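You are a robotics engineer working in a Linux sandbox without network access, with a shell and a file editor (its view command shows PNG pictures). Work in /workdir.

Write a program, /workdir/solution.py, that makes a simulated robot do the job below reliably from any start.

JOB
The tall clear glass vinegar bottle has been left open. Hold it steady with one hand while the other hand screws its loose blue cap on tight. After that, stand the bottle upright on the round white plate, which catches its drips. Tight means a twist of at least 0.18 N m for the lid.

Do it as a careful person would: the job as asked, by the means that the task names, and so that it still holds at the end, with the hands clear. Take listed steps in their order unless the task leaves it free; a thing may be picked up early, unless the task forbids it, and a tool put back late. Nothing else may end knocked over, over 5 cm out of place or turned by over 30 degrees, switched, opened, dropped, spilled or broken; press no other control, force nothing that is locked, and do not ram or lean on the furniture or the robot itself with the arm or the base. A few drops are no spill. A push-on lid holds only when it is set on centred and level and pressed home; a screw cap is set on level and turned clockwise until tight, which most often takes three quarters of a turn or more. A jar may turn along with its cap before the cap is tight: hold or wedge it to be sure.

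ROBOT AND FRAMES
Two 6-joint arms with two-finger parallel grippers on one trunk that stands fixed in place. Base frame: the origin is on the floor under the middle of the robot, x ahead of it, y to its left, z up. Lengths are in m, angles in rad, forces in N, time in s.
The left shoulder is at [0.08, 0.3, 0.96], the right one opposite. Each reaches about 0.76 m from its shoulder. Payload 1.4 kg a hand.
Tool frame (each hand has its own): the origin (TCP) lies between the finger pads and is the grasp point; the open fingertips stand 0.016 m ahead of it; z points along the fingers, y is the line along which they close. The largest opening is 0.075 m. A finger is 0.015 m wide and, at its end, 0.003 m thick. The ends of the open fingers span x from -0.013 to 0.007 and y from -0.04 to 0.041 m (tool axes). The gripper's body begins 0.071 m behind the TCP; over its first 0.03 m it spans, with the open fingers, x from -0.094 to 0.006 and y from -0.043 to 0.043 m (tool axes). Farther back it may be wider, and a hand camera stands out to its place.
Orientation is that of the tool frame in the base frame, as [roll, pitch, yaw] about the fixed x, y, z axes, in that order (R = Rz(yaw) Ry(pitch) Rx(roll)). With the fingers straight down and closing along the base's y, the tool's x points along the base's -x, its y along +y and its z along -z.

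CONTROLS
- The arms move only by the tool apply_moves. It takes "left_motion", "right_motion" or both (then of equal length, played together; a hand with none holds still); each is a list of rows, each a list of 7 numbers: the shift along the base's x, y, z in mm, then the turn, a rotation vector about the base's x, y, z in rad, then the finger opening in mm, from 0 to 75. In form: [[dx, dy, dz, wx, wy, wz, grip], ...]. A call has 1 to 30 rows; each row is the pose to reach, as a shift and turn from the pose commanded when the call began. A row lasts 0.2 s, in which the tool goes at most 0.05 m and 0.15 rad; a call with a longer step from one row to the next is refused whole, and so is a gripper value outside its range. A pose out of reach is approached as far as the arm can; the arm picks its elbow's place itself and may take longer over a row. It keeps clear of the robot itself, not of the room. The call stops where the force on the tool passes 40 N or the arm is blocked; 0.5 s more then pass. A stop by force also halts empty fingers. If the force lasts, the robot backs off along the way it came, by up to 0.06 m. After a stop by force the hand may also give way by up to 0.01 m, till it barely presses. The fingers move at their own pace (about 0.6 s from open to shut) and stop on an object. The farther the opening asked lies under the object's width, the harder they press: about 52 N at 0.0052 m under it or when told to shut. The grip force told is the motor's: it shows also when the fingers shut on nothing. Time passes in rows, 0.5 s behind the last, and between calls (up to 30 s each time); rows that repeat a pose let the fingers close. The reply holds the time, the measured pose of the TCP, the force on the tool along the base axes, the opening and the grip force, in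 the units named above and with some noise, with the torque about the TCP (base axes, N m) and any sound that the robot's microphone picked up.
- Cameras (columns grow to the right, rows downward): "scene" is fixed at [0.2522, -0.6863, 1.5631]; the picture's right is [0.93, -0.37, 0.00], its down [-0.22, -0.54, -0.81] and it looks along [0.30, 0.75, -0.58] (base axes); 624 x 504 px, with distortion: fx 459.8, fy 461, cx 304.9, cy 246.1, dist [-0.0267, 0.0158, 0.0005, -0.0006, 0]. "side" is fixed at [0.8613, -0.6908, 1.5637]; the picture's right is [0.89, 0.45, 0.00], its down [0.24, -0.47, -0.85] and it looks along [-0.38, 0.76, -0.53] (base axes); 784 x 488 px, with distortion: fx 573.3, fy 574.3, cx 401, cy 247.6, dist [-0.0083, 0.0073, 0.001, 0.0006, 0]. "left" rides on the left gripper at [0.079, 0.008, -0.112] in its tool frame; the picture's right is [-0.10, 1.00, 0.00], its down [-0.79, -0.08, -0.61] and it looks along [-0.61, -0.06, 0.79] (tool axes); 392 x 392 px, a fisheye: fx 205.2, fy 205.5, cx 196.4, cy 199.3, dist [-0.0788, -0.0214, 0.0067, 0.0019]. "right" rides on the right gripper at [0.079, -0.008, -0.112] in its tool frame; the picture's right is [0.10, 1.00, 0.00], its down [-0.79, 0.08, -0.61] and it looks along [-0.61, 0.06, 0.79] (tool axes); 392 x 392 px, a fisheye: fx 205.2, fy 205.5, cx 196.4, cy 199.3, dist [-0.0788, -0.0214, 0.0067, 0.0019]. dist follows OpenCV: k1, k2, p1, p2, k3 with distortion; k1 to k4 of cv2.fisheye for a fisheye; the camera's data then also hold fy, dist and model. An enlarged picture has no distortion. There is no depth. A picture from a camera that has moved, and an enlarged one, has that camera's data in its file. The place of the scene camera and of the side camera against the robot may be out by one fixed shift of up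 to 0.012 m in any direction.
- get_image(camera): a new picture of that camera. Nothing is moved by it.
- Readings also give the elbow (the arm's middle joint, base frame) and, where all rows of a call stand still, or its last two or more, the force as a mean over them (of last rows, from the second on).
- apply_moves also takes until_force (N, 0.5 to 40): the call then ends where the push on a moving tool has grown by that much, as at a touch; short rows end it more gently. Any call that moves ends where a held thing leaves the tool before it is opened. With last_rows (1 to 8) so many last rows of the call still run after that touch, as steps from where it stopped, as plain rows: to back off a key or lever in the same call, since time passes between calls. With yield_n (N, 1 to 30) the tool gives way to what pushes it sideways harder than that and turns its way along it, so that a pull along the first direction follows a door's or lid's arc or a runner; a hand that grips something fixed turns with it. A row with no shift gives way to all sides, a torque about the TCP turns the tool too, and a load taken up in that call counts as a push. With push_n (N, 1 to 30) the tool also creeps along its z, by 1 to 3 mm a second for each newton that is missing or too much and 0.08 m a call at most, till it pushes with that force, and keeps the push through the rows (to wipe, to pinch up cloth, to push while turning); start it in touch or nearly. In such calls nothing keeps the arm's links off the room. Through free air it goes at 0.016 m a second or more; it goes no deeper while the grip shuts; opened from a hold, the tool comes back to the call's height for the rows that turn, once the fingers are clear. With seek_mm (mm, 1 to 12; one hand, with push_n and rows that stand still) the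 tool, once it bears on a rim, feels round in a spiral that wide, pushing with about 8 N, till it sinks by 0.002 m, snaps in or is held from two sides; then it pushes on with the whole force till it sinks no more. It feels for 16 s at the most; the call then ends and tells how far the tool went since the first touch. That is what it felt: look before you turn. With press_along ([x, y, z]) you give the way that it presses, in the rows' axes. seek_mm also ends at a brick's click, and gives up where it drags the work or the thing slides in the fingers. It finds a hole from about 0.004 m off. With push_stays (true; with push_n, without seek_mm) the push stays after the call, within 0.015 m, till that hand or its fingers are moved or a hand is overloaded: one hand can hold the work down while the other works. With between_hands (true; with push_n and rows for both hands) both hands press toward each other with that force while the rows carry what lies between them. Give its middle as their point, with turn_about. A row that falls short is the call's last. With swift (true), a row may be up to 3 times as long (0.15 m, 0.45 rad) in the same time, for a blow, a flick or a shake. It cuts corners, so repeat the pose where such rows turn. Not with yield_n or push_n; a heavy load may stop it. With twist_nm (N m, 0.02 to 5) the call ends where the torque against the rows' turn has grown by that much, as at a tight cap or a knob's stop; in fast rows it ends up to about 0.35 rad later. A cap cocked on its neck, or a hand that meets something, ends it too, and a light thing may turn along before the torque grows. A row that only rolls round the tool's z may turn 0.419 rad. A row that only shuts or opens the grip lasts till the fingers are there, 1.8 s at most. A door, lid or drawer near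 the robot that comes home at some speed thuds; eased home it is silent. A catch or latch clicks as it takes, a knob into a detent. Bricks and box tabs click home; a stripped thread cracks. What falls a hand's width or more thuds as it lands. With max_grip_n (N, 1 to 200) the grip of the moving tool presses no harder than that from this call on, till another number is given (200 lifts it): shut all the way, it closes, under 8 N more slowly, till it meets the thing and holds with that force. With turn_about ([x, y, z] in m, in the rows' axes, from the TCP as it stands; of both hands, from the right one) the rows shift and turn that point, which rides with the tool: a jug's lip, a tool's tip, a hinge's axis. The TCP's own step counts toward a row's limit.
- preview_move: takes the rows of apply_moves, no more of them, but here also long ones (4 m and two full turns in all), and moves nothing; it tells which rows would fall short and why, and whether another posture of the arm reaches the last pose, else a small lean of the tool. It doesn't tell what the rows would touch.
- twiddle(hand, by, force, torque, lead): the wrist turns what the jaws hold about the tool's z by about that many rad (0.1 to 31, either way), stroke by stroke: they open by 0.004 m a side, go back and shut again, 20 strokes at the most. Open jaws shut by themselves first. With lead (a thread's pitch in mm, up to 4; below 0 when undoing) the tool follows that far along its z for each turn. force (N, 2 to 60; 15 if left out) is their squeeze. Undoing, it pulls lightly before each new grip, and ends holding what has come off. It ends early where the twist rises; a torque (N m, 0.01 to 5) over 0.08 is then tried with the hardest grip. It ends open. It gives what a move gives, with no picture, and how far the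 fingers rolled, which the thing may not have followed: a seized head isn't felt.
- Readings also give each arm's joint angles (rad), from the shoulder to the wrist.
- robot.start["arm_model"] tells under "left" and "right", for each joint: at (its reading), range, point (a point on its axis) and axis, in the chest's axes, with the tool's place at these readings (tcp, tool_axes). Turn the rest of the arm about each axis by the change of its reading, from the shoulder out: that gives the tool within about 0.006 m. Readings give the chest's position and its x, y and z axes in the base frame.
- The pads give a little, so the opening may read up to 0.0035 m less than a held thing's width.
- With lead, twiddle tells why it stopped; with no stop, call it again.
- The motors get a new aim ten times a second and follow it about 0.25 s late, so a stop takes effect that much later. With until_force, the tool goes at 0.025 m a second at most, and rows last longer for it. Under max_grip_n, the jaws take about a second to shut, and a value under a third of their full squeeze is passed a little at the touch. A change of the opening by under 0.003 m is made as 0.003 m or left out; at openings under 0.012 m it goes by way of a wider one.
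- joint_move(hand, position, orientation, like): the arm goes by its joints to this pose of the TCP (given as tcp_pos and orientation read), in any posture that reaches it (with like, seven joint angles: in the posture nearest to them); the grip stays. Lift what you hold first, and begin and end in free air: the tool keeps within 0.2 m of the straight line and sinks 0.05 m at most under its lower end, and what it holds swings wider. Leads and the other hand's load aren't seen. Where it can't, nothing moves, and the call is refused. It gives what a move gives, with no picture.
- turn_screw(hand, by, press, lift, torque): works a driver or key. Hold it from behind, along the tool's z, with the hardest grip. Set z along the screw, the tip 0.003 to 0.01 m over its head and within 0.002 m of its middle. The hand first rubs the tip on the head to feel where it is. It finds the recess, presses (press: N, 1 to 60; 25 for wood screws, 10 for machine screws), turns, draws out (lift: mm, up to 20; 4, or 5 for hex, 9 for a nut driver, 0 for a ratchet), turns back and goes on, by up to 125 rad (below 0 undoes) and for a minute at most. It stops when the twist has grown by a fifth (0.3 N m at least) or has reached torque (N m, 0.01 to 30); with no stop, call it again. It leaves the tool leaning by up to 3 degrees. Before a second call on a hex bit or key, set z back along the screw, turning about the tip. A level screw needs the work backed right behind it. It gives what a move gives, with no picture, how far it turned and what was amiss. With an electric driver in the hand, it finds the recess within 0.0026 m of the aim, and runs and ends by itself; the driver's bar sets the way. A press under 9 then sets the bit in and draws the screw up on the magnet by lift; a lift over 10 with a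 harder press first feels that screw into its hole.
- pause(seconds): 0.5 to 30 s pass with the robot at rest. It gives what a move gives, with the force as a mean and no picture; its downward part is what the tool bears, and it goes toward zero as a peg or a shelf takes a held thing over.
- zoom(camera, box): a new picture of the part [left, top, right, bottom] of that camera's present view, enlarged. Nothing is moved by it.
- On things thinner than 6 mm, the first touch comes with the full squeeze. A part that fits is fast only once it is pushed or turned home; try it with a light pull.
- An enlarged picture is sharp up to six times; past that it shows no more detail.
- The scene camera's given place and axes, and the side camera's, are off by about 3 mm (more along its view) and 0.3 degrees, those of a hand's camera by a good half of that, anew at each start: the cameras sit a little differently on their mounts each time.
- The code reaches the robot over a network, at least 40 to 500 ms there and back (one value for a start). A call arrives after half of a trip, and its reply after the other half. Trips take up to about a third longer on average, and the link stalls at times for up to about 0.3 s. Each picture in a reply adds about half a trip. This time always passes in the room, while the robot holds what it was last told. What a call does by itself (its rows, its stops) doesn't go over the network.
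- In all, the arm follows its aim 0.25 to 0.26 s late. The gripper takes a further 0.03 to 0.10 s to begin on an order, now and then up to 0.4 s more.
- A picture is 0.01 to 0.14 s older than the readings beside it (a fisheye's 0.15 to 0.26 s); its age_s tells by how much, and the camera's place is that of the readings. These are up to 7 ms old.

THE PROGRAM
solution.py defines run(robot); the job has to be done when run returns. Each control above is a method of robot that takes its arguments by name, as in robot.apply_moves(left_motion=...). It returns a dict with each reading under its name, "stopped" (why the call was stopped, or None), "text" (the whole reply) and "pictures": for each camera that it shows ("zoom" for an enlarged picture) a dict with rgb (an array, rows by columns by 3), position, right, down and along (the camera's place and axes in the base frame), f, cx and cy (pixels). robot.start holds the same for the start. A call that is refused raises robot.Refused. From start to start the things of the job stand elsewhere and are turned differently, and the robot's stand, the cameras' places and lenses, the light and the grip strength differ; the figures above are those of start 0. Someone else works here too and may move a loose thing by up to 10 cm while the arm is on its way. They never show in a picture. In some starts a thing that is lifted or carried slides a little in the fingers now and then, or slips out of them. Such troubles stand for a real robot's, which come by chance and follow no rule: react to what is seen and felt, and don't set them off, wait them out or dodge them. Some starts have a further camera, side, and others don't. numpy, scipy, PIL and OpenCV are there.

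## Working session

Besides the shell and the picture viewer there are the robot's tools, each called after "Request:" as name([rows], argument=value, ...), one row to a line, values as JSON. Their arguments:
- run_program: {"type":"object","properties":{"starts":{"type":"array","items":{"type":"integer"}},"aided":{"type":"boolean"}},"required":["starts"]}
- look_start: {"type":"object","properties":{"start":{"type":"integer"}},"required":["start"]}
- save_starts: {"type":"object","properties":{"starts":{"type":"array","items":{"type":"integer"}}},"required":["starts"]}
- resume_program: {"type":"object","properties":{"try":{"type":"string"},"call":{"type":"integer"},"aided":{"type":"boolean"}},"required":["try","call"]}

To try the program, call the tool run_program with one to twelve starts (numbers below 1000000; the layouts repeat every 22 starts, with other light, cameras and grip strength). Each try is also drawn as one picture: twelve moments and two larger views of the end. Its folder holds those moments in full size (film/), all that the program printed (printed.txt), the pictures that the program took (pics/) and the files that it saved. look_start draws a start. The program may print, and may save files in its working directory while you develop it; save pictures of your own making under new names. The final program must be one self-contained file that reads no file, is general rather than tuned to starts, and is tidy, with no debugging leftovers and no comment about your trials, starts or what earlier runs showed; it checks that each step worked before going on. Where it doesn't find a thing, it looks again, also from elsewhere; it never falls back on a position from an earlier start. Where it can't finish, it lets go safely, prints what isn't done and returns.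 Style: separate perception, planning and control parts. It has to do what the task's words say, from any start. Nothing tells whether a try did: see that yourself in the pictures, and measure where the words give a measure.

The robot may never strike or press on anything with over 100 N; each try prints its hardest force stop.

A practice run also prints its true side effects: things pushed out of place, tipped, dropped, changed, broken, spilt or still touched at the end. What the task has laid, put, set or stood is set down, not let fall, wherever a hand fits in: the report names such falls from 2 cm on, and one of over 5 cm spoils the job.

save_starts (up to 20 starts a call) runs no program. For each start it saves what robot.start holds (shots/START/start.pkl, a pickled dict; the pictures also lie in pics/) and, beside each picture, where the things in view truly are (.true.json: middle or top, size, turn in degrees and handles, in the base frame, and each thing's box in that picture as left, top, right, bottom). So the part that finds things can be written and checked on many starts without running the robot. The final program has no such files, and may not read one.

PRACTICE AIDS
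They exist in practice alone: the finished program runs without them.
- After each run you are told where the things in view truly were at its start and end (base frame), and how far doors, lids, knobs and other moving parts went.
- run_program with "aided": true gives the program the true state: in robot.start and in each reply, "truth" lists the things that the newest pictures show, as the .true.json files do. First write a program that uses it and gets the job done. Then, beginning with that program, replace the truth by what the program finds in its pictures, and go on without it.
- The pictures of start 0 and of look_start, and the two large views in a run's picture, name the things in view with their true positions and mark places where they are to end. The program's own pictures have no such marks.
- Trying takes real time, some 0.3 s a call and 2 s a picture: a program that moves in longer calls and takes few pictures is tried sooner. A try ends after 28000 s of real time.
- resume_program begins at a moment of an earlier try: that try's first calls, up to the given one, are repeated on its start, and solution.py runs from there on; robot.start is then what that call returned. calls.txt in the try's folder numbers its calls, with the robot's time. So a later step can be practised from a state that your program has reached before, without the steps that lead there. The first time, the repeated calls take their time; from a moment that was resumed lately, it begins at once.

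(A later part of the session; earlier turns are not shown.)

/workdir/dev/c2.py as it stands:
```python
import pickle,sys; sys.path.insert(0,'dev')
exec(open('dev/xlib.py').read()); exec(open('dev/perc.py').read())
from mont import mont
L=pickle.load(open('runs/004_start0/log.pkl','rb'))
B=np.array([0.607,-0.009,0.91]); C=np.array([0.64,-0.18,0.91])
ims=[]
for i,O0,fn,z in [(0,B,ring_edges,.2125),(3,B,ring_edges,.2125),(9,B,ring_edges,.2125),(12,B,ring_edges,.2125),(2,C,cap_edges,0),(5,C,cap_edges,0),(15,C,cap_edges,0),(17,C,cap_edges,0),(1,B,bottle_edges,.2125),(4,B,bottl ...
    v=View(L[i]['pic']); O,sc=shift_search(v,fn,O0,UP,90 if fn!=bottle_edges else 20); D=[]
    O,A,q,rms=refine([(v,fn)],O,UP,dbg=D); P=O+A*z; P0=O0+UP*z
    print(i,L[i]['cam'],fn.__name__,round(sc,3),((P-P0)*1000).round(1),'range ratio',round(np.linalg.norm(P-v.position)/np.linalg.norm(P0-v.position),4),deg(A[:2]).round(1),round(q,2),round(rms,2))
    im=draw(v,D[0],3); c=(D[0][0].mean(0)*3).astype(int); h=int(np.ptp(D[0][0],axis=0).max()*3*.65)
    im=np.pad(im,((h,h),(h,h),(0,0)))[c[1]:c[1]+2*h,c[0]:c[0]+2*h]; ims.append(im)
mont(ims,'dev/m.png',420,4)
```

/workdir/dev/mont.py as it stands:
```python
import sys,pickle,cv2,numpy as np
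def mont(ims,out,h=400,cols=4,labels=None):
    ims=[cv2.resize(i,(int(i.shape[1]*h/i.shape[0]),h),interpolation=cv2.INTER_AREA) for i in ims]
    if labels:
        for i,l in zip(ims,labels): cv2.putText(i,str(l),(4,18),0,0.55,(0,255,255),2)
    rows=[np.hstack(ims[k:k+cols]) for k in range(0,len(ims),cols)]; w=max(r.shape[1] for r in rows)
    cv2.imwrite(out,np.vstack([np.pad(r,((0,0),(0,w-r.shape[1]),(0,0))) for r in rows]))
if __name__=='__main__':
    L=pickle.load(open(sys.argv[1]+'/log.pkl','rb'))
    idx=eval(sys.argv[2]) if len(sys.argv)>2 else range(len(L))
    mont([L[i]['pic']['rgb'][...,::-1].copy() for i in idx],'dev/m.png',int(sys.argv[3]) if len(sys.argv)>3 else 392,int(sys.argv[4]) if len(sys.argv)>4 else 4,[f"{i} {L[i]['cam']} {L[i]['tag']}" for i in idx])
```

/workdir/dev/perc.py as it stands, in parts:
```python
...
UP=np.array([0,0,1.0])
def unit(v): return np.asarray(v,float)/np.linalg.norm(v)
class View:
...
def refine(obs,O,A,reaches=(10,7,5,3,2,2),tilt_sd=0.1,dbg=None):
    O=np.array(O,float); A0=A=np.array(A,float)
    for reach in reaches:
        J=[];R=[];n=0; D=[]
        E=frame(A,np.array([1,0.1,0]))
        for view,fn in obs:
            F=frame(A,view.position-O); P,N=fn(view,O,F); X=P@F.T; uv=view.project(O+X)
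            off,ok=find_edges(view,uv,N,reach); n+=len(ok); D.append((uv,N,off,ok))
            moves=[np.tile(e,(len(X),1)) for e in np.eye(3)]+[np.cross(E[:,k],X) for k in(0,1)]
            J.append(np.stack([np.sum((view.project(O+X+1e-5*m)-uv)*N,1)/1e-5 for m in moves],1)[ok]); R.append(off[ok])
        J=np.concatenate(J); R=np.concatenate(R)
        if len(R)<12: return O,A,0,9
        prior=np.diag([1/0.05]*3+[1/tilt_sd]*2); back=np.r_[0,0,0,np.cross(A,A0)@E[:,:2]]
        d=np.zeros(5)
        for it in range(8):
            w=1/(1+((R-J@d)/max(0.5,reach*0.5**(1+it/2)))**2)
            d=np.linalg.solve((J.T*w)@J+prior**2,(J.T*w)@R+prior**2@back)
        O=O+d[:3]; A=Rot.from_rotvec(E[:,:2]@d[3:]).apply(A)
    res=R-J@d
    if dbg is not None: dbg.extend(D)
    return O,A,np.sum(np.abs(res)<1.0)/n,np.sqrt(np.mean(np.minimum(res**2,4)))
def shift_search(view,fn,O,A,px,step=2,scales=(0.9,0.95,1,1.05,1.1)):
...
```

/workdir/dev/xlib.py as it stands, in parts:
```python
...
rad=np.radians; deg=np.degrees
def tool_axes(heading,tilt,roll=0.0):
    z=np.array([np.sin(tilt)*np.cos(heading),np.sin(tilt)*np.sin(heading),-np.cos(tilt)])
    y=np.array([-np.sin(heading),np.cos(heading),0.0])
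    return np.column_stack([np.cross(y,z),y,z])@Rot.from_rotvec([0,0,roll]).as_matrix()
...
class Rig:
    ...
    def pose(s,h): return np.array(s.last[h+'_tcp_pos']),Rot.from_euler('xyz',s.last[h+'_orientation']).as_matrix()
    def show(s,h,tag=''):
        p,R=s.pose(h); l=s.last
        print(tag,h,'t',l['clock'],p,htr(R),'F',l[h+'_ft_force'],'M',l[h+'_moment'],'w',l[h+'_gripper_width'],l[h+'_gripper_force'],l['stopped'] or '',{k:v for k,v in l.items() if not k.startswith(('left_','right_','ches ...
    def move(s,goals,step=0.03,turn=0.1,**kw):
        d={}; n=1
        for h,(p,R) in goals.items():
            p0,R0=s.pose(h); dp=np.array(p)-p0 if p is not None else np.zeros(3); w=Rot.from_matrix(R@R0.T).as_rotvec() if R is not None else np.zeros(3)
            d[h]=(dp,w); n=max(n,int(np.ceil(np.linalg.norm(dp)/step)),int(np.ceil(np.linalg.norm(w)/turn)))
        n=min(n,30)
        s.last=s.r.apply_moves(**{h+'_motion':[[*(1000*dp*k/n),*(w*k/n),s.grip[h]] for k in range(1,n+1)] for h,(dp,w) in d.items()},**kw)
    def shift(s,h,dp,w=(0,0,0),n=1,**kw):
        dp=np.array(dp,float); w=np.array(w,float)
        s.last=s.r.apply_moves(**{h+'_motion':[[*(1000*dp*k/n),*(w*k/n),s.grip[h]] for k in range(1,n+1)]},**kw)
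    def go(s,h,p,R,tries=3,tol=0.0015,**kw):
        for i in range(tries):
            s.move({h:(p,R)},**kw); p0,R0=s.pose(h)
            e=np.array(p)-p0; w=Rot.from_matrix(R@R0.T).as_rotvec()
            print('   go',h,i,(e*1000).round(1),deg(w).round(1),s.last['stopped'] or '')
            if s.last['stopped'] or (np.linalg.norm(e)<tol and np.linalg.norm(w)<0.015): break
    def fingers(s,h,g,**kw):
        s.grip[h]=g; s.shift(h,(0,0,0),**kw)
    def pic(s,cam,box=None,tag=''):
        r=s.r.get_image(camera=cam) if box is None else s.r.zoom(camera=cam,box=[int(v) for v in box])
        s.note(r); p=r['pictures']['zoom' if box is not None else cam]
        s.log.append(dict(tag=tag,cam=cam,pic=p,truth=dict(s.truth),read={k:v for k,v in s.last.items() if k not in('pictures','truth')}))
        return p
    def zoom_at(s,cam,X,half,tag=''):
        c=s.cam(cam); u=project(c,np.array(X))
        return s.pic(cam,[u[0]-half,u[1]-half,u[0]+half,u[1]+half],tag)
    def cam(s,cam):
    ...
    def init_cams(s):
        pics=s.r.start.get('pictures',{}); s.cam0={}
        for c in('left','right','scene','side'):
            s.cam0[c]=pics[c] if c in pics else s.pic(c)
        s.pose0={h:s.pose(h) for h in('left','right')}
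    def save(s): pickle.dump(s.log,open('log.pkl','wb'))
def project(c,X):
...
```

View /workdir/dev/m.png

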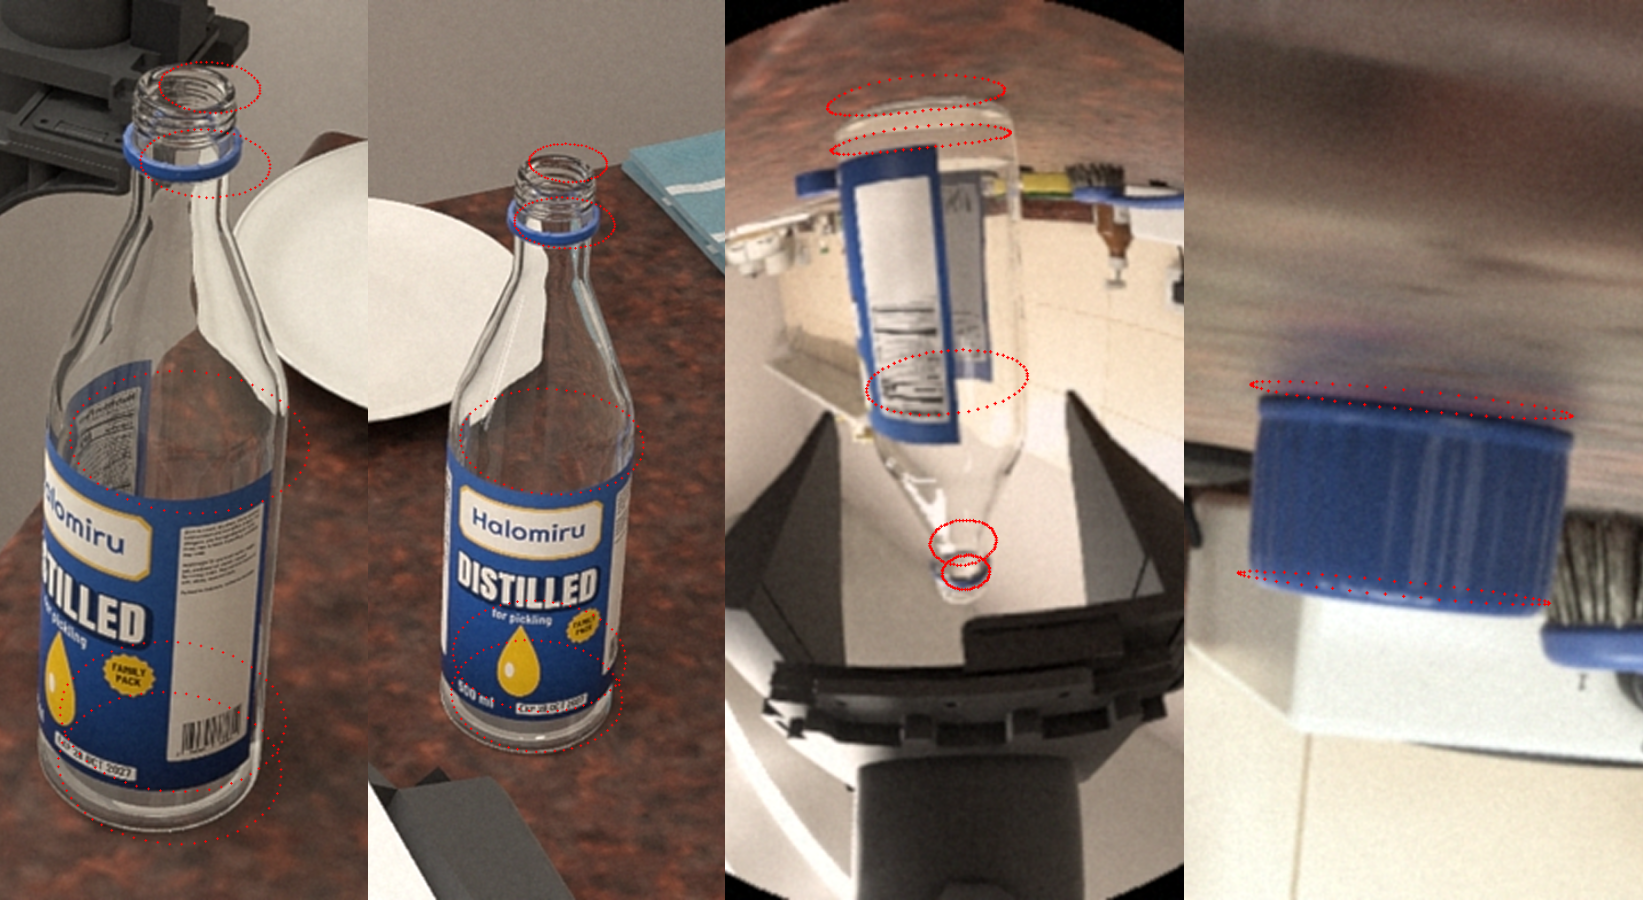

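```bash
cd /workdir; sed -i 's/        if len(R)<12: return O,A,0,9/        if len(R)<12:\n            if dbg is not None: dbg.extend(D)\n            return O,A,0,9/' dev/perc.py; python3 dev/c2.py
```

```text
0 scene ring_edges 0.425 [ 3.9 15.6 -9.8] range ratio 1.0209 [-0.5 -0.7] 1.0 0.17
3 side ring_edges 0.383 [-12.3  15.2  -8.7] range ratio 1.024 [-0.3 -0.2] 0.99 0.22
9 left ring_edges 0.247 [-0.8 -5.3 17.6] range ratio 1.0464 [-2.5 -0.5] 0.67 0.24
12 left ring_edges 0.185 [-1.7  0.3  5.5] range ratio 1.0119 [ -3.7 -13.1] 0 9
2 scene cap_edges 0.295 [  1.5   8.1 -12.1] range ratio 1.0151 [-0.7 -0.4] 0.71 0.31
5 side cap_edges 0.31 [-8.8  4.5 -7.7] range ratio 1.0126 [ 0.4 -0.3] 0.92 0.5
15 right cap_edges 0.381 [2.6 2.3 1.2] range ratio 1.0125 [ 0.1 -1.6] 0.82 0.67
17 right cap_edges 0.298 [2.8 1.2 1.4] range ratio 1.0162 [ 0.  -1.2] 0.8 0.67
1 scene bottle_edges 0.307 [-4.6 -0.5  1.1] range ratio 0.9969 [0.3 0.4] 0.83 0.32
4 side bottle_edges 0.308 [-4.3 -6.1  5.7] range ratio 0.9924 [ 0.2 -0.2] 0.73 0.54
8 left bottle_edges 0.109 [-5.2  2.9 11.5] range ratio 1.0084 [-1.7  1.8] 0.27 0.4
11 left bottle_edges 0.12 [-4.8  1.3 10.9] range ratio 1.0195 [-1.8  0.2] 0.32 0.42
```

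View /workdir/dev/m.png

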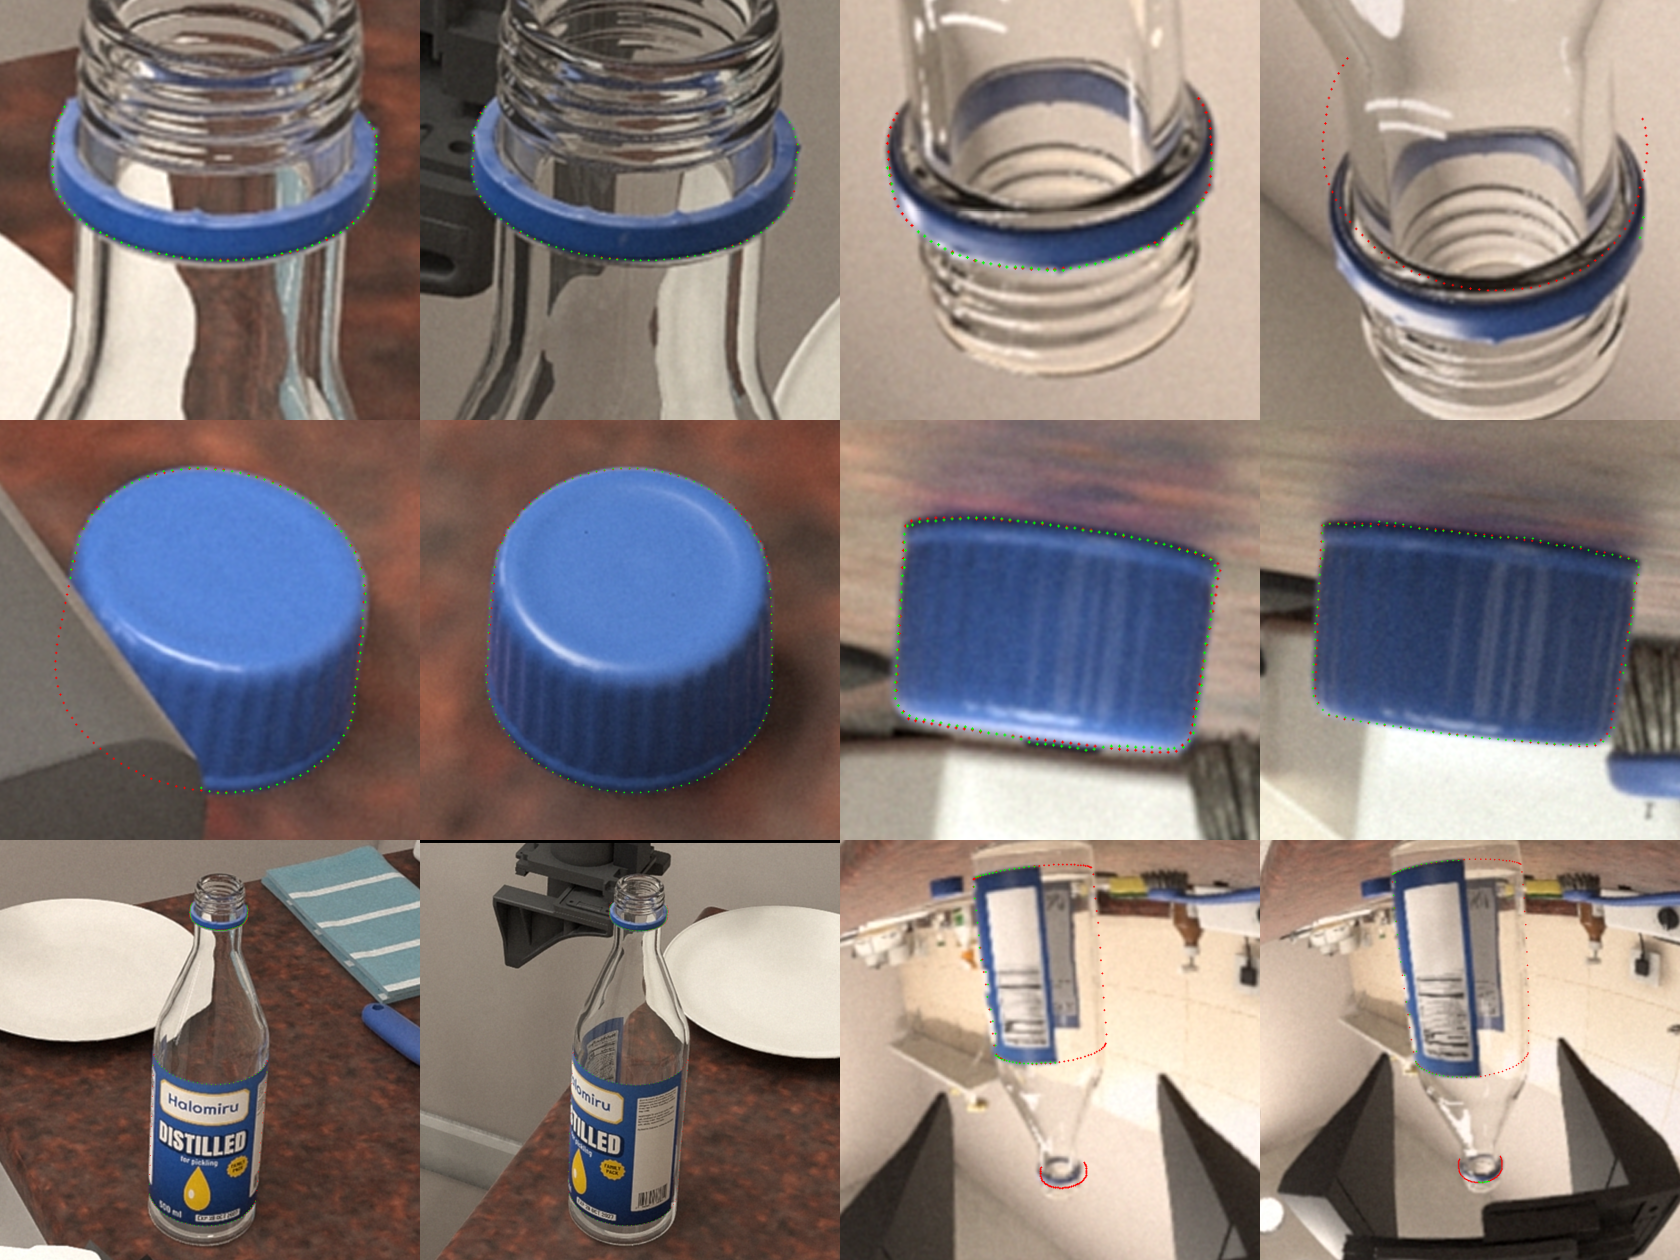

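```bash
cd /workdir; cat > dev/c3.py <<'E'
import pickle,sys,json; sys.path.insert(0,'dev')
exec(open('dev/xlib.py').read())
from mont import mont
ims=[];lab=[]
for i,cam in [(0,'side'),(0,'scene'),(5,'scene'),(8,'scene'),(14,'scene'),(17,'scene'),(19,'scene'),(21,'scene')]:
    s=pickle.load(open(f'shots/{i}/start.pkl','rb')); p=s['pictures'][cam]
    th={t['name']:t for t in json.load(open(f'shots/{i}/pics/000_{cam}.true.json'))['things']}
    xs=np.arange(0.4,1.0,0.002); ys=np.arange(0.5,-0.5,-0.002)
    X,Y=np.meshgrid(xs,ys); uv=project(p,np.stack([X,Y,0*X+0.91],-1)).astype(np.float32)
    im=cv2.remap(p['rgb'][...,::-1].copy(),uv[...,0],uv[...,1],cv2.INTER_LINEAR)
    f=im.astype(float); red=(f[...,2]-f[...,1])/(f[...,2]+f[...,1]+1)
    prof=np.median(red[150:400],0); k=np.argmax(prof[3:]-prof[:-3])
    print(i,cam,'edge',xs[k+1]+.001,'lid',th['lid']['centre'][0], prof[k-8:k+12:2].round(2))
    for x in(0.5,0.6,0.7): im[::6,int((x-.4)/.002)]=(0,255,255)
    ims.append(im); lab.append(f'{i} {cam}')
mont(ims,'dev/m.png',400,8,lab)
E
python3 dev/c3.py
```

```text
0 side edge 0.5190000000000001 lid 0.64 [0.05 0.05 0.05 0.05 0.06 0.13 0.17 0.17 0.16 0.16]
0 scene edge 0.5130000000000001 lid 0.64 [0.03 0.03 0.05 0.06 0.07 0.12 0.16 0.16 0.17 0.17]
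5 scene edge 0.5030000000000001 lid 0.64 [0.   0.   0.   0.01 0.02 0.11 0.18 0.19 0.19 0.17]
8 scene edge 0.5230000000000001 lid 0.64 [0.04 0.04 0.04 0.04 0.07 0.11 0.13 0.12 0.12 0.12]
14 scene edge 0.5870000000000002 lid 0.59 [0.02 0.03 0.01 0.   0.01 0.04 0.12 0.12 0.13 0.13]
17 scene edge 0.8330000000000004 lid 0.64 [ 0.03 -0.05 -0.05 -0.08 -0.03  0.03  0.11  0.12  0.13  0.14]
19 scene edge 0.5670000000000002 lid 0.69 [0.03 0.04 0.03 0.03 0.04 0.12 0.15 0.14 0.14 0.13]
21 scene edge 0.5790000000000002 lid 0.69 [0.06 0.06 0.06 0.06 0.06 0.13 0.19 0.13 0.11 0.1 ]
```

View /workdir/dev/m.png

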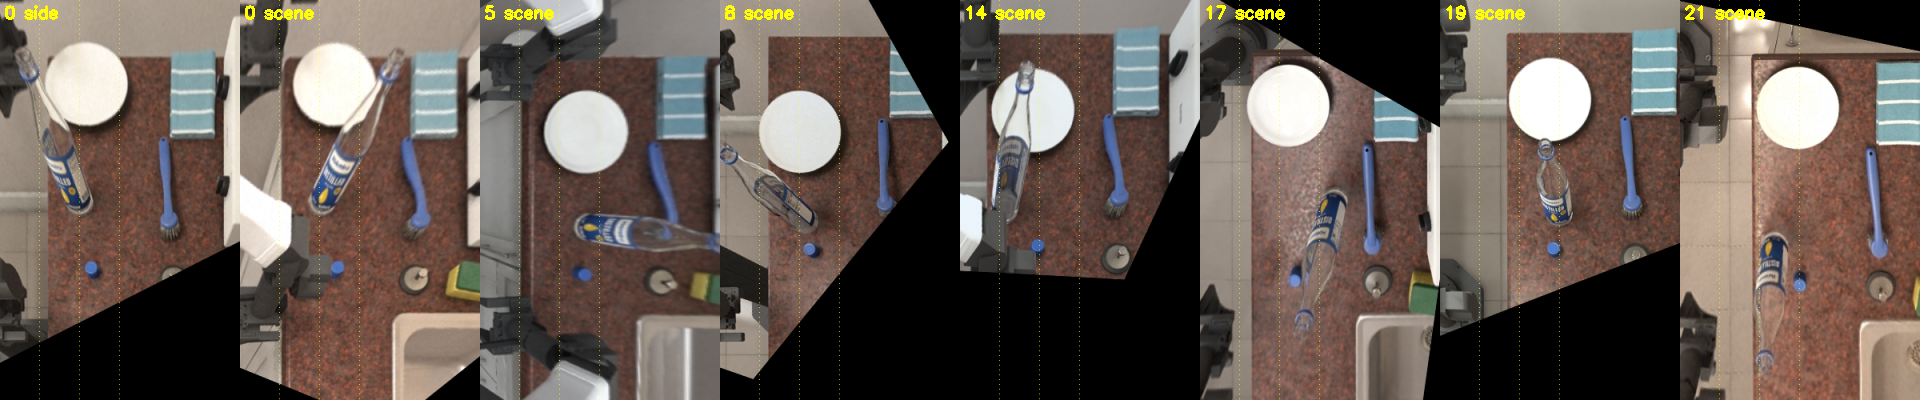

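```bash
cd /workdir; cat > dev/e2.py <<'E'
def fit(g,cam,fn,O,A,z,half,tag,px=90,sd=0.1):
    v=View(g.zoom_at(cam,O+A*z,half,tag) if half else g.pic(cam,tag=tag)); O1,sc=shift_search(v,fn,O,A,px)
    O1,A1,q,rms=refine([(v,fn)],O1,A,tilt_sd=sd)
    print('  fit',tag,O1,deg(A1[:2]).round(1),round(q,2),round(rms,2)); return O1,A1
def run(robot):
    g=Rig(robot); g.init_cams()
    B=np.array(g.truth['vinegar bottle']['centre']); B[2]=0.91; C=np.array(g.truth['lid']['centre']); C[2]=0.91
    edge=C[0]-0.12
    g.move({'left':((0.39,0.3,1.0),tool_axes(0,rad(5))),'right':((0.39,-0.3,1.0),tool_axes(0,rad(5)))})
    RL=tool_axes(rad(-50),rad(80)); a=unit(RL[:,2]*[1,1,0]); RR=tool_axes(rad(10),rad(46))
    g.move({'left':((0.42,0.2,1.06),RL),'right':((0.45,-0.25,1.03),RR)})
    g.go('right',C+[0,0,0.06]-RR[:,2]*0.03,RR,tries=2)
    O,A=fit(g,'right',cap_edges,C,UP,0.009,50,'cap')
    g.go('right',O+A*0.025,RR,tries=2); O,A=fit(g,'right',cap_edges,O,A,0.009,50,'cap')
    g.go('right',O+A*0.012,RR,tries=3); g.show('right'); g.pic('right',tag='pre'); g.zoom_at('side',C+[-.05,0,.03],70,'pick')
    g.fingers('right',0,max_grip_n=20); g.show('right','shut'); g.pic('right',tag='shut')
    p,R=g.pose('right'); z0=p[2]
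    g.go('right',p+[0,0,0.012],RR,tries=1); g.go('right',(edge+0.05,-0.27,z0+0.012),RR,tries=2)
    g.shift('right',(0,0,-0.025),n=5,until_force=4); g.show('right','down')
    g.fingers('right',60); g.show('right','open'); p,R=g.pose('right'); S=p*[1,1,0]+[0,0,O[2]]
    g.pic('right',tag='staged'); print(g.truth['lid'])
    RR=tool_axes(rad(10),rad(85))
    g.go('right',p+[0,0,0.03],None if 0 else R,tries=1); g.go('right',p+[0,0,0.075],RR,tries=2)
    O,A=fit(g,'right',cap_edges,S,UP,0.009,60,'cap')
    g.go('right',O+A*0.013,RR,tries=3); g.show('right'); g.zoom_at('side',S+[-.05,0,0],70,'pick2')
    g.fingers('right',0,max_grip_n=20); g.show('right','shut')
    p,R=g.pose('right'); g.go('right',p+[0,0,0.08],RR,tries=1); p,R=g.pose('right')
    O,A=fit(g,'right',cap_edges,p-UP*0.013,UP,0.009,50,'held'); print('in tool',R.T@(O-p),R.T@A)
    g.go('left',B+[0,0,0.12]-a*0.1,RL,tries=2)
    O,A=fit(g,'left',label_edges,B,UP,0,0,'bottle',20,0.03)
    g.go('left',O+A*0.115-a*0.055,RL,tries=2)
    O,A=fit(g,'left',label_edges,O,A,0,0,'bottle',20,0.03)
    RL=Rot.align_vectors([A],[UP])[0].as_matrix()@RL
    g.go('left',O+A*0.115-a*0.05,RL,tries=2); g.go('left',O+A*0.115+a*0.004,RL,tries=2,step=0.01)
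    g.pic('left',tag='in'); print(g.truth['vinegar bottle'])
    g.fingers('left',0); g.show('left','shut'); g.pic('left',tag='shut'); print(g.truth['vinegar bottle'])
    p,R=g.pose('left'); g.go('left',p+[0,0,0.015],R,tries=1); g.show('left','lifted')
    g.go('left',(0.60,-0.08,p[2]+0.015),R,tries=2,step=0.015);g.pic('left',tag='carried'); print(g.truth['vinegar bottle'])
    g.shift('left',(0,0,-0.03),n=5,until_force=5); g.show('left','down'); g.pic('side',tag='down'); print(g.truth['vinegar bottle'])
    g.save()
E
cat dev/xlib.py dev/perc.py dev/e2.py > solution.py
```

```text
(no output)
```

Request:
run_program(starts=[0], aided=true)

```text
start 0: the program crashed; ended at 30 s after 25 calls; force stops 0; side effects: none; picture: runs/005_start0/film.png
truly, at the start (base frame, m): vinegar bottle middle [0.607, -0.009, 1.026], turned -33.0 degrees; side plate middle [0.63, 0.262, 0.92], turned 33.0 degrees; lid middle [0.64, -0.18, 0.919], turned -90.0 degrees
truly, at the end (base frame, m): vinegar bottle middle [0.607, -0.009, 1.026], turned -33.0 degrees; side plate middle [0.63, 0.262, 0.92], turned 33.0 degrees; lid middle [0.569, -0.27, 0.919], turned -89.0 degrees; sink plug middle [0.84, -0.2, 0.924], turned -90.0 degrees; dish brush middle [0.825, 0.02, 0.93], turned -86.0 degrees; sponge middle [0.97, -0.215, 0.926]
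truly, parts that move: right hot plate heat dial turns from 210 (shut) to 0 (open) degrees: 210 at the start, 210 to 210 on the way, 210 at the end
0.3] [-0.2  0.3 -0.1] 
  fit cap [ 0.6399 -0.1763  0.9112] [ 0.4 -0.1] 1.0 0.38
   go right 0 [-0.   0.5 -4.2] [-0.  -0.1  0.1] 
   go right 1 [-0.6 -0.7  0.1] [-0.   0.   0.1] 
  fit cap [ 0.6394 -0.1752  0.9121] [-1.7 -0.5] 0.55 0.44
   go right 0 [-1.  -0.7 -2.8] [-0.   0.1 -0. ] 
   go right 1 [-1.1 -0.4 -2.5] [-0.   0.1  0.1] 
   go right 2 [-0.9 -0.4 -2.3] [-0.1  0.5  0.1] 
 right t 14.4 [ 0.64   -0.1749  0.9264] [ 9.9 46.5  0. ] F [0.2, -1.3, 5.5] M [0.15, 0.13, 0.1] w 0.0749 0.1  
shut right t 18.2 [ 0.6409 -0.1737  0.9265] [10.2 46.9  0.2] F [-6.0, -1.9, 1.8] M [0.06, 0.01, 0.04] w 0.0307 20.9  
   go right 0 [ 3.3  0.8 11.3] [ 0.3 -1.1 -0.1] 
   go right 0 [-0.5  0.2  9.1] [ 0.5 -1.4  0.3] 
   go right 1 [0.9 0.1 0.4] [ 0.3 -0.3  0.3] 
down right t 23.6 [ 0.5709 -0.2691  0.9263] [ 9.7 47.3 -0.3] F [0.0, 0.5, 2.1] M [-0.03, 0.07, -0.05] w 0.0307 19.9  
open right t 24.8 [ 0.5715 -0.2691  0.9257] [ 9.8 47.7 -0.4] F [-5.0, -0.7, 1.7] M [0.05, -0.08, 0.09] w 0.0595 0.1  
{'name': 'lid', 'centre': [0.569, -0.27, 0.919], 'size': [0.032, 0.032, 0.018], 'yaw': -89.0, 'tilt': 0, 'foot_top_z': [0.91, 0.928]}
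   go right 0 [ 3.7  0.3 19.5] [ 0.  -2.3  0. ] 
   go right 0 [-2.3 -0.9 -9.7] [0.2 0.5 0.1] 
   go right 1 [ 0.3 -0.1 -8. ] [0.2 1.5 0.1] 
Traceback (most recent call last):
  File "solution.py", line 189, in run
    O,A=fit(g,'right',cap_edges,S,UP,0.009,60,'cap')
        ~~~^^^^^^^^^^^^^^^^^^^^^^^^^^^^^^^^^^^^^^^^^
  File "solution.py", line 167, in fit
    v=View(g.zoom_at(cam,O+A*z,half,tag) if half else g.pic(cam,tag=tag)); O1,sc=shift_search(v,fn,O,A,px)
           ~~~~~~~~~^^^^^^^^^^^^^^^^^^^^
  File "solution.py", line 48, in zoom_at
    return s.pic(cam,[u[0]-half,u[1]-half,u[0]+half,u[1]+half],tag)
           ~~~~~^^^^^^^^^^^^^^^^^^^^^^^^^^^^^^^^^^^^^^^^^^^^^^^^^^^
  File "solution.py", line 42, in pic
    r=s.r.get_image(camera=cam) if box is None else s.r.zoom(camera=cam,box=[int(v) for v in box])
                                                    ~~~~~~~~^^^^^^^^^^^^^^^^^^^^^^^^^^^^^^^^^^^^^^
Refused: -1 is not a number from 0 to 392
```

```bash
cd /workdir; python3 - <<'E'
s=open('dev/xlib.py').read()
s=s.replace("u=project(c,np.array(X))\n","u=project(c,np.array(X)); H,W=c['rgb'].shape[:2]; u=np.clip(u,half,[W-half,H-half])\n")
open('dev/xlib.py','w').write(s)
s=open('dev/e2.py').read()
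s=s.replace("O+A*0.012,RR","O+A*0.018-unit(RR[:,2]*[1,1,0])*0.004,RR").replace("p+[0,0,0.012],RR,tries=1","p+[0,0,0.022],RR,tries=1").replace("p+[0,0,0.075]","p+[-0.02,0,0.075]")
open('dev/e2.py','w').write(s)
E
cat dev/xlib.py dev/perc.py dev/e2.py > solution.py
```

```text
(no output)
```

Request:
run_program(starts=[0], aided=true)

```text
start 0: the program ran to its end; ended at 55 s after 49 calls; force stops 0; side effects: vinegar is still touched; vinegar/cap is still touched; picture: runs/006_start0/film.png
truly, at the start (base frame, m): vinegar bottle middle [0.607, -0.009, 1.026], turned -33.0 degrees; side plate middle [0.63, 0.262, 0.92], turned 33.0 degrees; lid middle [0.64, -0.18, 0.919], turned -90.0 degrees
truly, at the end (base frame, m): vinegar bottle middle [0.6, -0.078, 1.027], turned -33.0 degrees; side plate middle [0.63, 0.262, 0.92], turned 33.0 degrees; lid middle [0.589, -0.264, 0.989], turned -89.0 degrees; dish brush middle [0.825, 0.02, 0.93], turned -86.0 degrees; sink plug middle [0.84, -0.2, 0.924], turned -90.0 degrees; right hot plate heat dial middle [0.958, -0.01, 0.953], turned to 210.0 degrees (shut 210.0, open 0.0); sponge middle [0.97, -0.215, 0.926]
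truly, parts that move: right hot plate heat dial turns from 210 (shut) to 0 (open) degrees: 210 at the start, 210 to 210 on the way, 210 at the end; left hot plate heat dial turns from 210 (shut) to 0 (open) degrees: 210 at the start, 210 to 210 on the way, 210 at the end
-0.4 -6.2] [0.2 0.2 0.1] 
   go right 1 [ 0.5 -0.3 -3. ] [0.1 0.5 0. ] 
  fit cap [ 0.597  -0.2617  0.909 ] [-2.  -1.7] 1.0 0.12
   go right 0 [ 3.5  2.7 -1.2] [-0.2 -0.1 -0.4] 
   go right 1 [ 0.4 -0.1  0.2] [-0.1  0.1  0.1] 
 right t 32.0 [ 0.5962 -0.2619  0.9218] [ 9.9 85.1  0.1] F [-4.9, -1.3, 2.9] M [-0.03, -0.01, 0.06] w 0.0598 0.1  
shut right t 34.6 [ 0.5976 -0.2617  0.9231] [ 9.6 85.2  0.2] F [-2.1, -0.7, 1.5] M [-0.01, -0.02, 0.0] w 0.0299 19.8  
   go right 0 [-0.5  0.1  9.1] [-0.2 -0.4  0.2] 
  fit held [ 0.589  -0.2622  0.9812] [-0.5 -1.9] 0.25 0.65
in tool [ 0.0135  0.0011 -0.0078] [-0.9938 -0.0278 -0.1077]
   go left 0 [ 1.7 -2.4 -1.7] [0.1 0.2 0.1] 
   go left 1 [-0.3  0.2  1.3] [-0.  -0.   0.1] 
  fit bottle [ 0.6084 -0.0113  0.9216] [-1.2  0.8] 0.49 0.44
   go left 0 [-1.1 -0.1 -3.1] [0.2 0.6 0.2] 
   go left 1 [-0.9  1.  -2.6] [-0.   0.4 -0.2] 
  fit bottle [ 0.6089 -0.0118  0.9214] [-1.8  1. ] 0.47 0.21
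   go left 0 [-0.6 -1.1 -0.5] [-0.4 -0.5 -0.2] 
   go left 0 [ 1.6 -0.5  2.9] [ 0.3 -0.1  0.3] 
   go left 1 [-0.2 -0.  -0.8] [ 0.3  0.1 -0.1] 
{'name': 'vinegar bottle', 'centre': [0.607, -0.009, 1.026], 'size': [0.066, 0.066, 0.233], 'yaw': -33.0, 'tilt': 0, 'foot_top_z': [0.91, 1.143]}
shut left t 48.0 [ 0.608  -0.0136  1.0365] [-49.8  82.1   0.6] F [-4.4, 3.3, 0.4] M [-0.09, -0.15, -0.05] w 0.0634 52.3  
{'name': 'vinegar bottle', 'centre': [0.607, -0.009, 1.027], 'size': [0.066, 0.066, 0.233], 'yaw': -33.0, 'tilt': 0, 'foot_top_z': [0.91, 1.143]}
   go left 0 [ 0.1 -1.2 14. ] [-0.6 -1.4 -0.1] 
lifted left t 49.2 [ 0.6079 -0.0124  1.0375] [-49.8  80.7  -0.1] F [-9.2, 3.8, -2.9] M [-0.16, -0.2, 0.03] w 0.0634 52.7  
   go left 0 [ 1.7 -4.4 12.3] [-2.1 -1.8 -0.4] 
   go left 1 [ 2.5  0.3 11.5] [-1.2 -2.4 -0.4] 
{'name': 'vinegar bottle', 'centre': [0.596, -0.075, 1.028], 'size': [0.066, 0.066, 0.233], 'yaw': -33.0, 'tilt': 3, 'foot_top_z': [0.91, 1.146]}
down left t 54.3 [ 0.6012 -0.0821  1.0384] [-49.5  82.8   0.4] F [-2.2, 1.1, -0.6] M [-0.02, -0.05, 0.07] w 0.0634 52.6 stopped in row 5 (left hand): the force on the tool changed by as much as was asked; the commanded pose now lies on the row's line, as far along as the tool got {'stopped in row 5 (left hand)': "the force on the tool changed by as much as was asked; the commanded pose now lies on the row's line, as far along as the tool got"}
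{'name': 'vinegar bottle', 'centre': [0.6, -0.078, 1.027], 'size': [0.066, 0.066, 0.233], 'yaw': -33.0, 'tilt': 0, 'foot_top_z': [0.91, 1.143]}
```

```bash
cd /workdir; head -22 runs/006_start0/printed.txt | cut -c1-200; cat runs/006_start0/calls.txt | sed -n 15,50p | tr '\n' ';'; python3 dev/mont.py runs/006_start0 "[2,3,4,5,6,7,8,11,12,14]" 330 5
```

```text
   go right 0 [ 1.7  0.5 -5.6] [-0.3  1.2 -0.8] 
   go right 1 [-0.4 -0.2  0.7] [0. 0. 0.] 
  fit cap [ 0.64   -0.1768  0.9115] [0.5 0.1] 0.99 0.39
   go right 0 [-1.   1.6 -5.6] [0.  0.1 0.2] 
   go right 1 [-0.5 -0.1  1.3] [ 0.1 -0.3  0.1] 
  fit cap [ 0.6396 -0.1752  0.9121] [-1.6 -0.5] 0.56 0.47
   go right 0 [-3.7  0.1  2.3] [-0.   0.4  0.1] 
   go right 1 [-2.8 -0.6  2.6] [-0.   0.6  0.2] 
   go right 2 [-1.   0.4  2.1] [0.  0.1 0.3] 
 right t 14.6 [ 0.6362 -0.1765  0.928 ] [ 9.6 46.1 -0.1] F [1.3, 0.2, -0.6] M [-0.01, -0.09, -0.04] w 0.0749 0.0  
shut right t 18.3 [ 0.6325 -0.1751  0.9279] [ 9.8 45.3 -0. ] F [7.9, 1.4, 0.4] M [0.02, 0.01, 0.05] w 0.0307 20.1  
   go right 0 [ 5.4  0.6 12.5] [ 0.4 -2.2 -0.2] 
   go right 0 [-1.4 -1.5 -6.9] [-0.2  0.5  0. ] 
   go right 1 [ 0.5 -0.2 -1.7] [-0.1  0.3 -0.1] 
down right t 23.4 [ 0.5687 -0.2698  0.9356] [10.  46.5  0. ] F [-1.5, 0.7, -0.8] M [0.0, 0.0, -0.06] w 0.0307 20.0 stopped in row 3 (right hand): the force on the tool changed by as much as was asked;
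open right t 24.6 [ 0.5687 -0.2695  0.9356] [10.  46.5 -0.1] F [-0.5, 0.7, -0.4] M [0.0, 0.0, -0.01] w 0.0598 0.1  
{'name': 'lid', 'centre': [0.589, -0.265, 0.919], 'size': [0.032, 0.032, 0.018], 'yaw': -89.0, 'tilt': 0, 'foot_top_z': [0.91, 0.928]}
   go right 0 [-0.5 -0.3  7. ] [-0.1 -0.5 -0.2] 
   go right 0 [-2.5 -0.4 -6.2] [0.2 0.2 0.1] 
   go right 1 [ 0.5 -0.3 -3. ] [0.1 0.5 0. ] 
  fit cap [ 0.597  -0.2617  0.909 ] [-2.  -1.7] 1.0 0.12
   go right 0 [ 3.5  2.7 -1.2] [-0.2 -0.1 -0.4] 
15 18.6 s get_image;16 19.6 s apply_moves;17 21.1 s apply_moves;18 22.0 s apply_moves;19 23.4 s apply_moves;20 24.6 s apply_moves;21 24.8 s get_image;22 26.0 s apply_moves;23 28.1 s apply_moves;24 29.1 s apply_moves;25 29.4 s zoom;26 31.1 s apply_moves;27 32.0 s apply_moves;28 32.2 s zoom;29 34.6 s apply_moves;30 35.9 s apply_moves;31 36.1 s zoom;32 38.5 s apply_moves;33 39.4 s apply_moves;34 39.7 s get_image;35 41.0 s apply_moves;36 41.9 s apply_moves;37 42.1 s get_image;38 43.2 s apply_moves;39 45.1 s apply_moves;40 46.0 s apply_moves;41 46.2 s get_image;42 48.0 s apply_moves;43 48.2 s get_image;44 49.2 s apply_moves;45 51.0 s apply_moves;46 51.9 s apply_moves;47 52.1 s get_image;48 54.3 s apply_moves;49 54.5 s get_image;
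```

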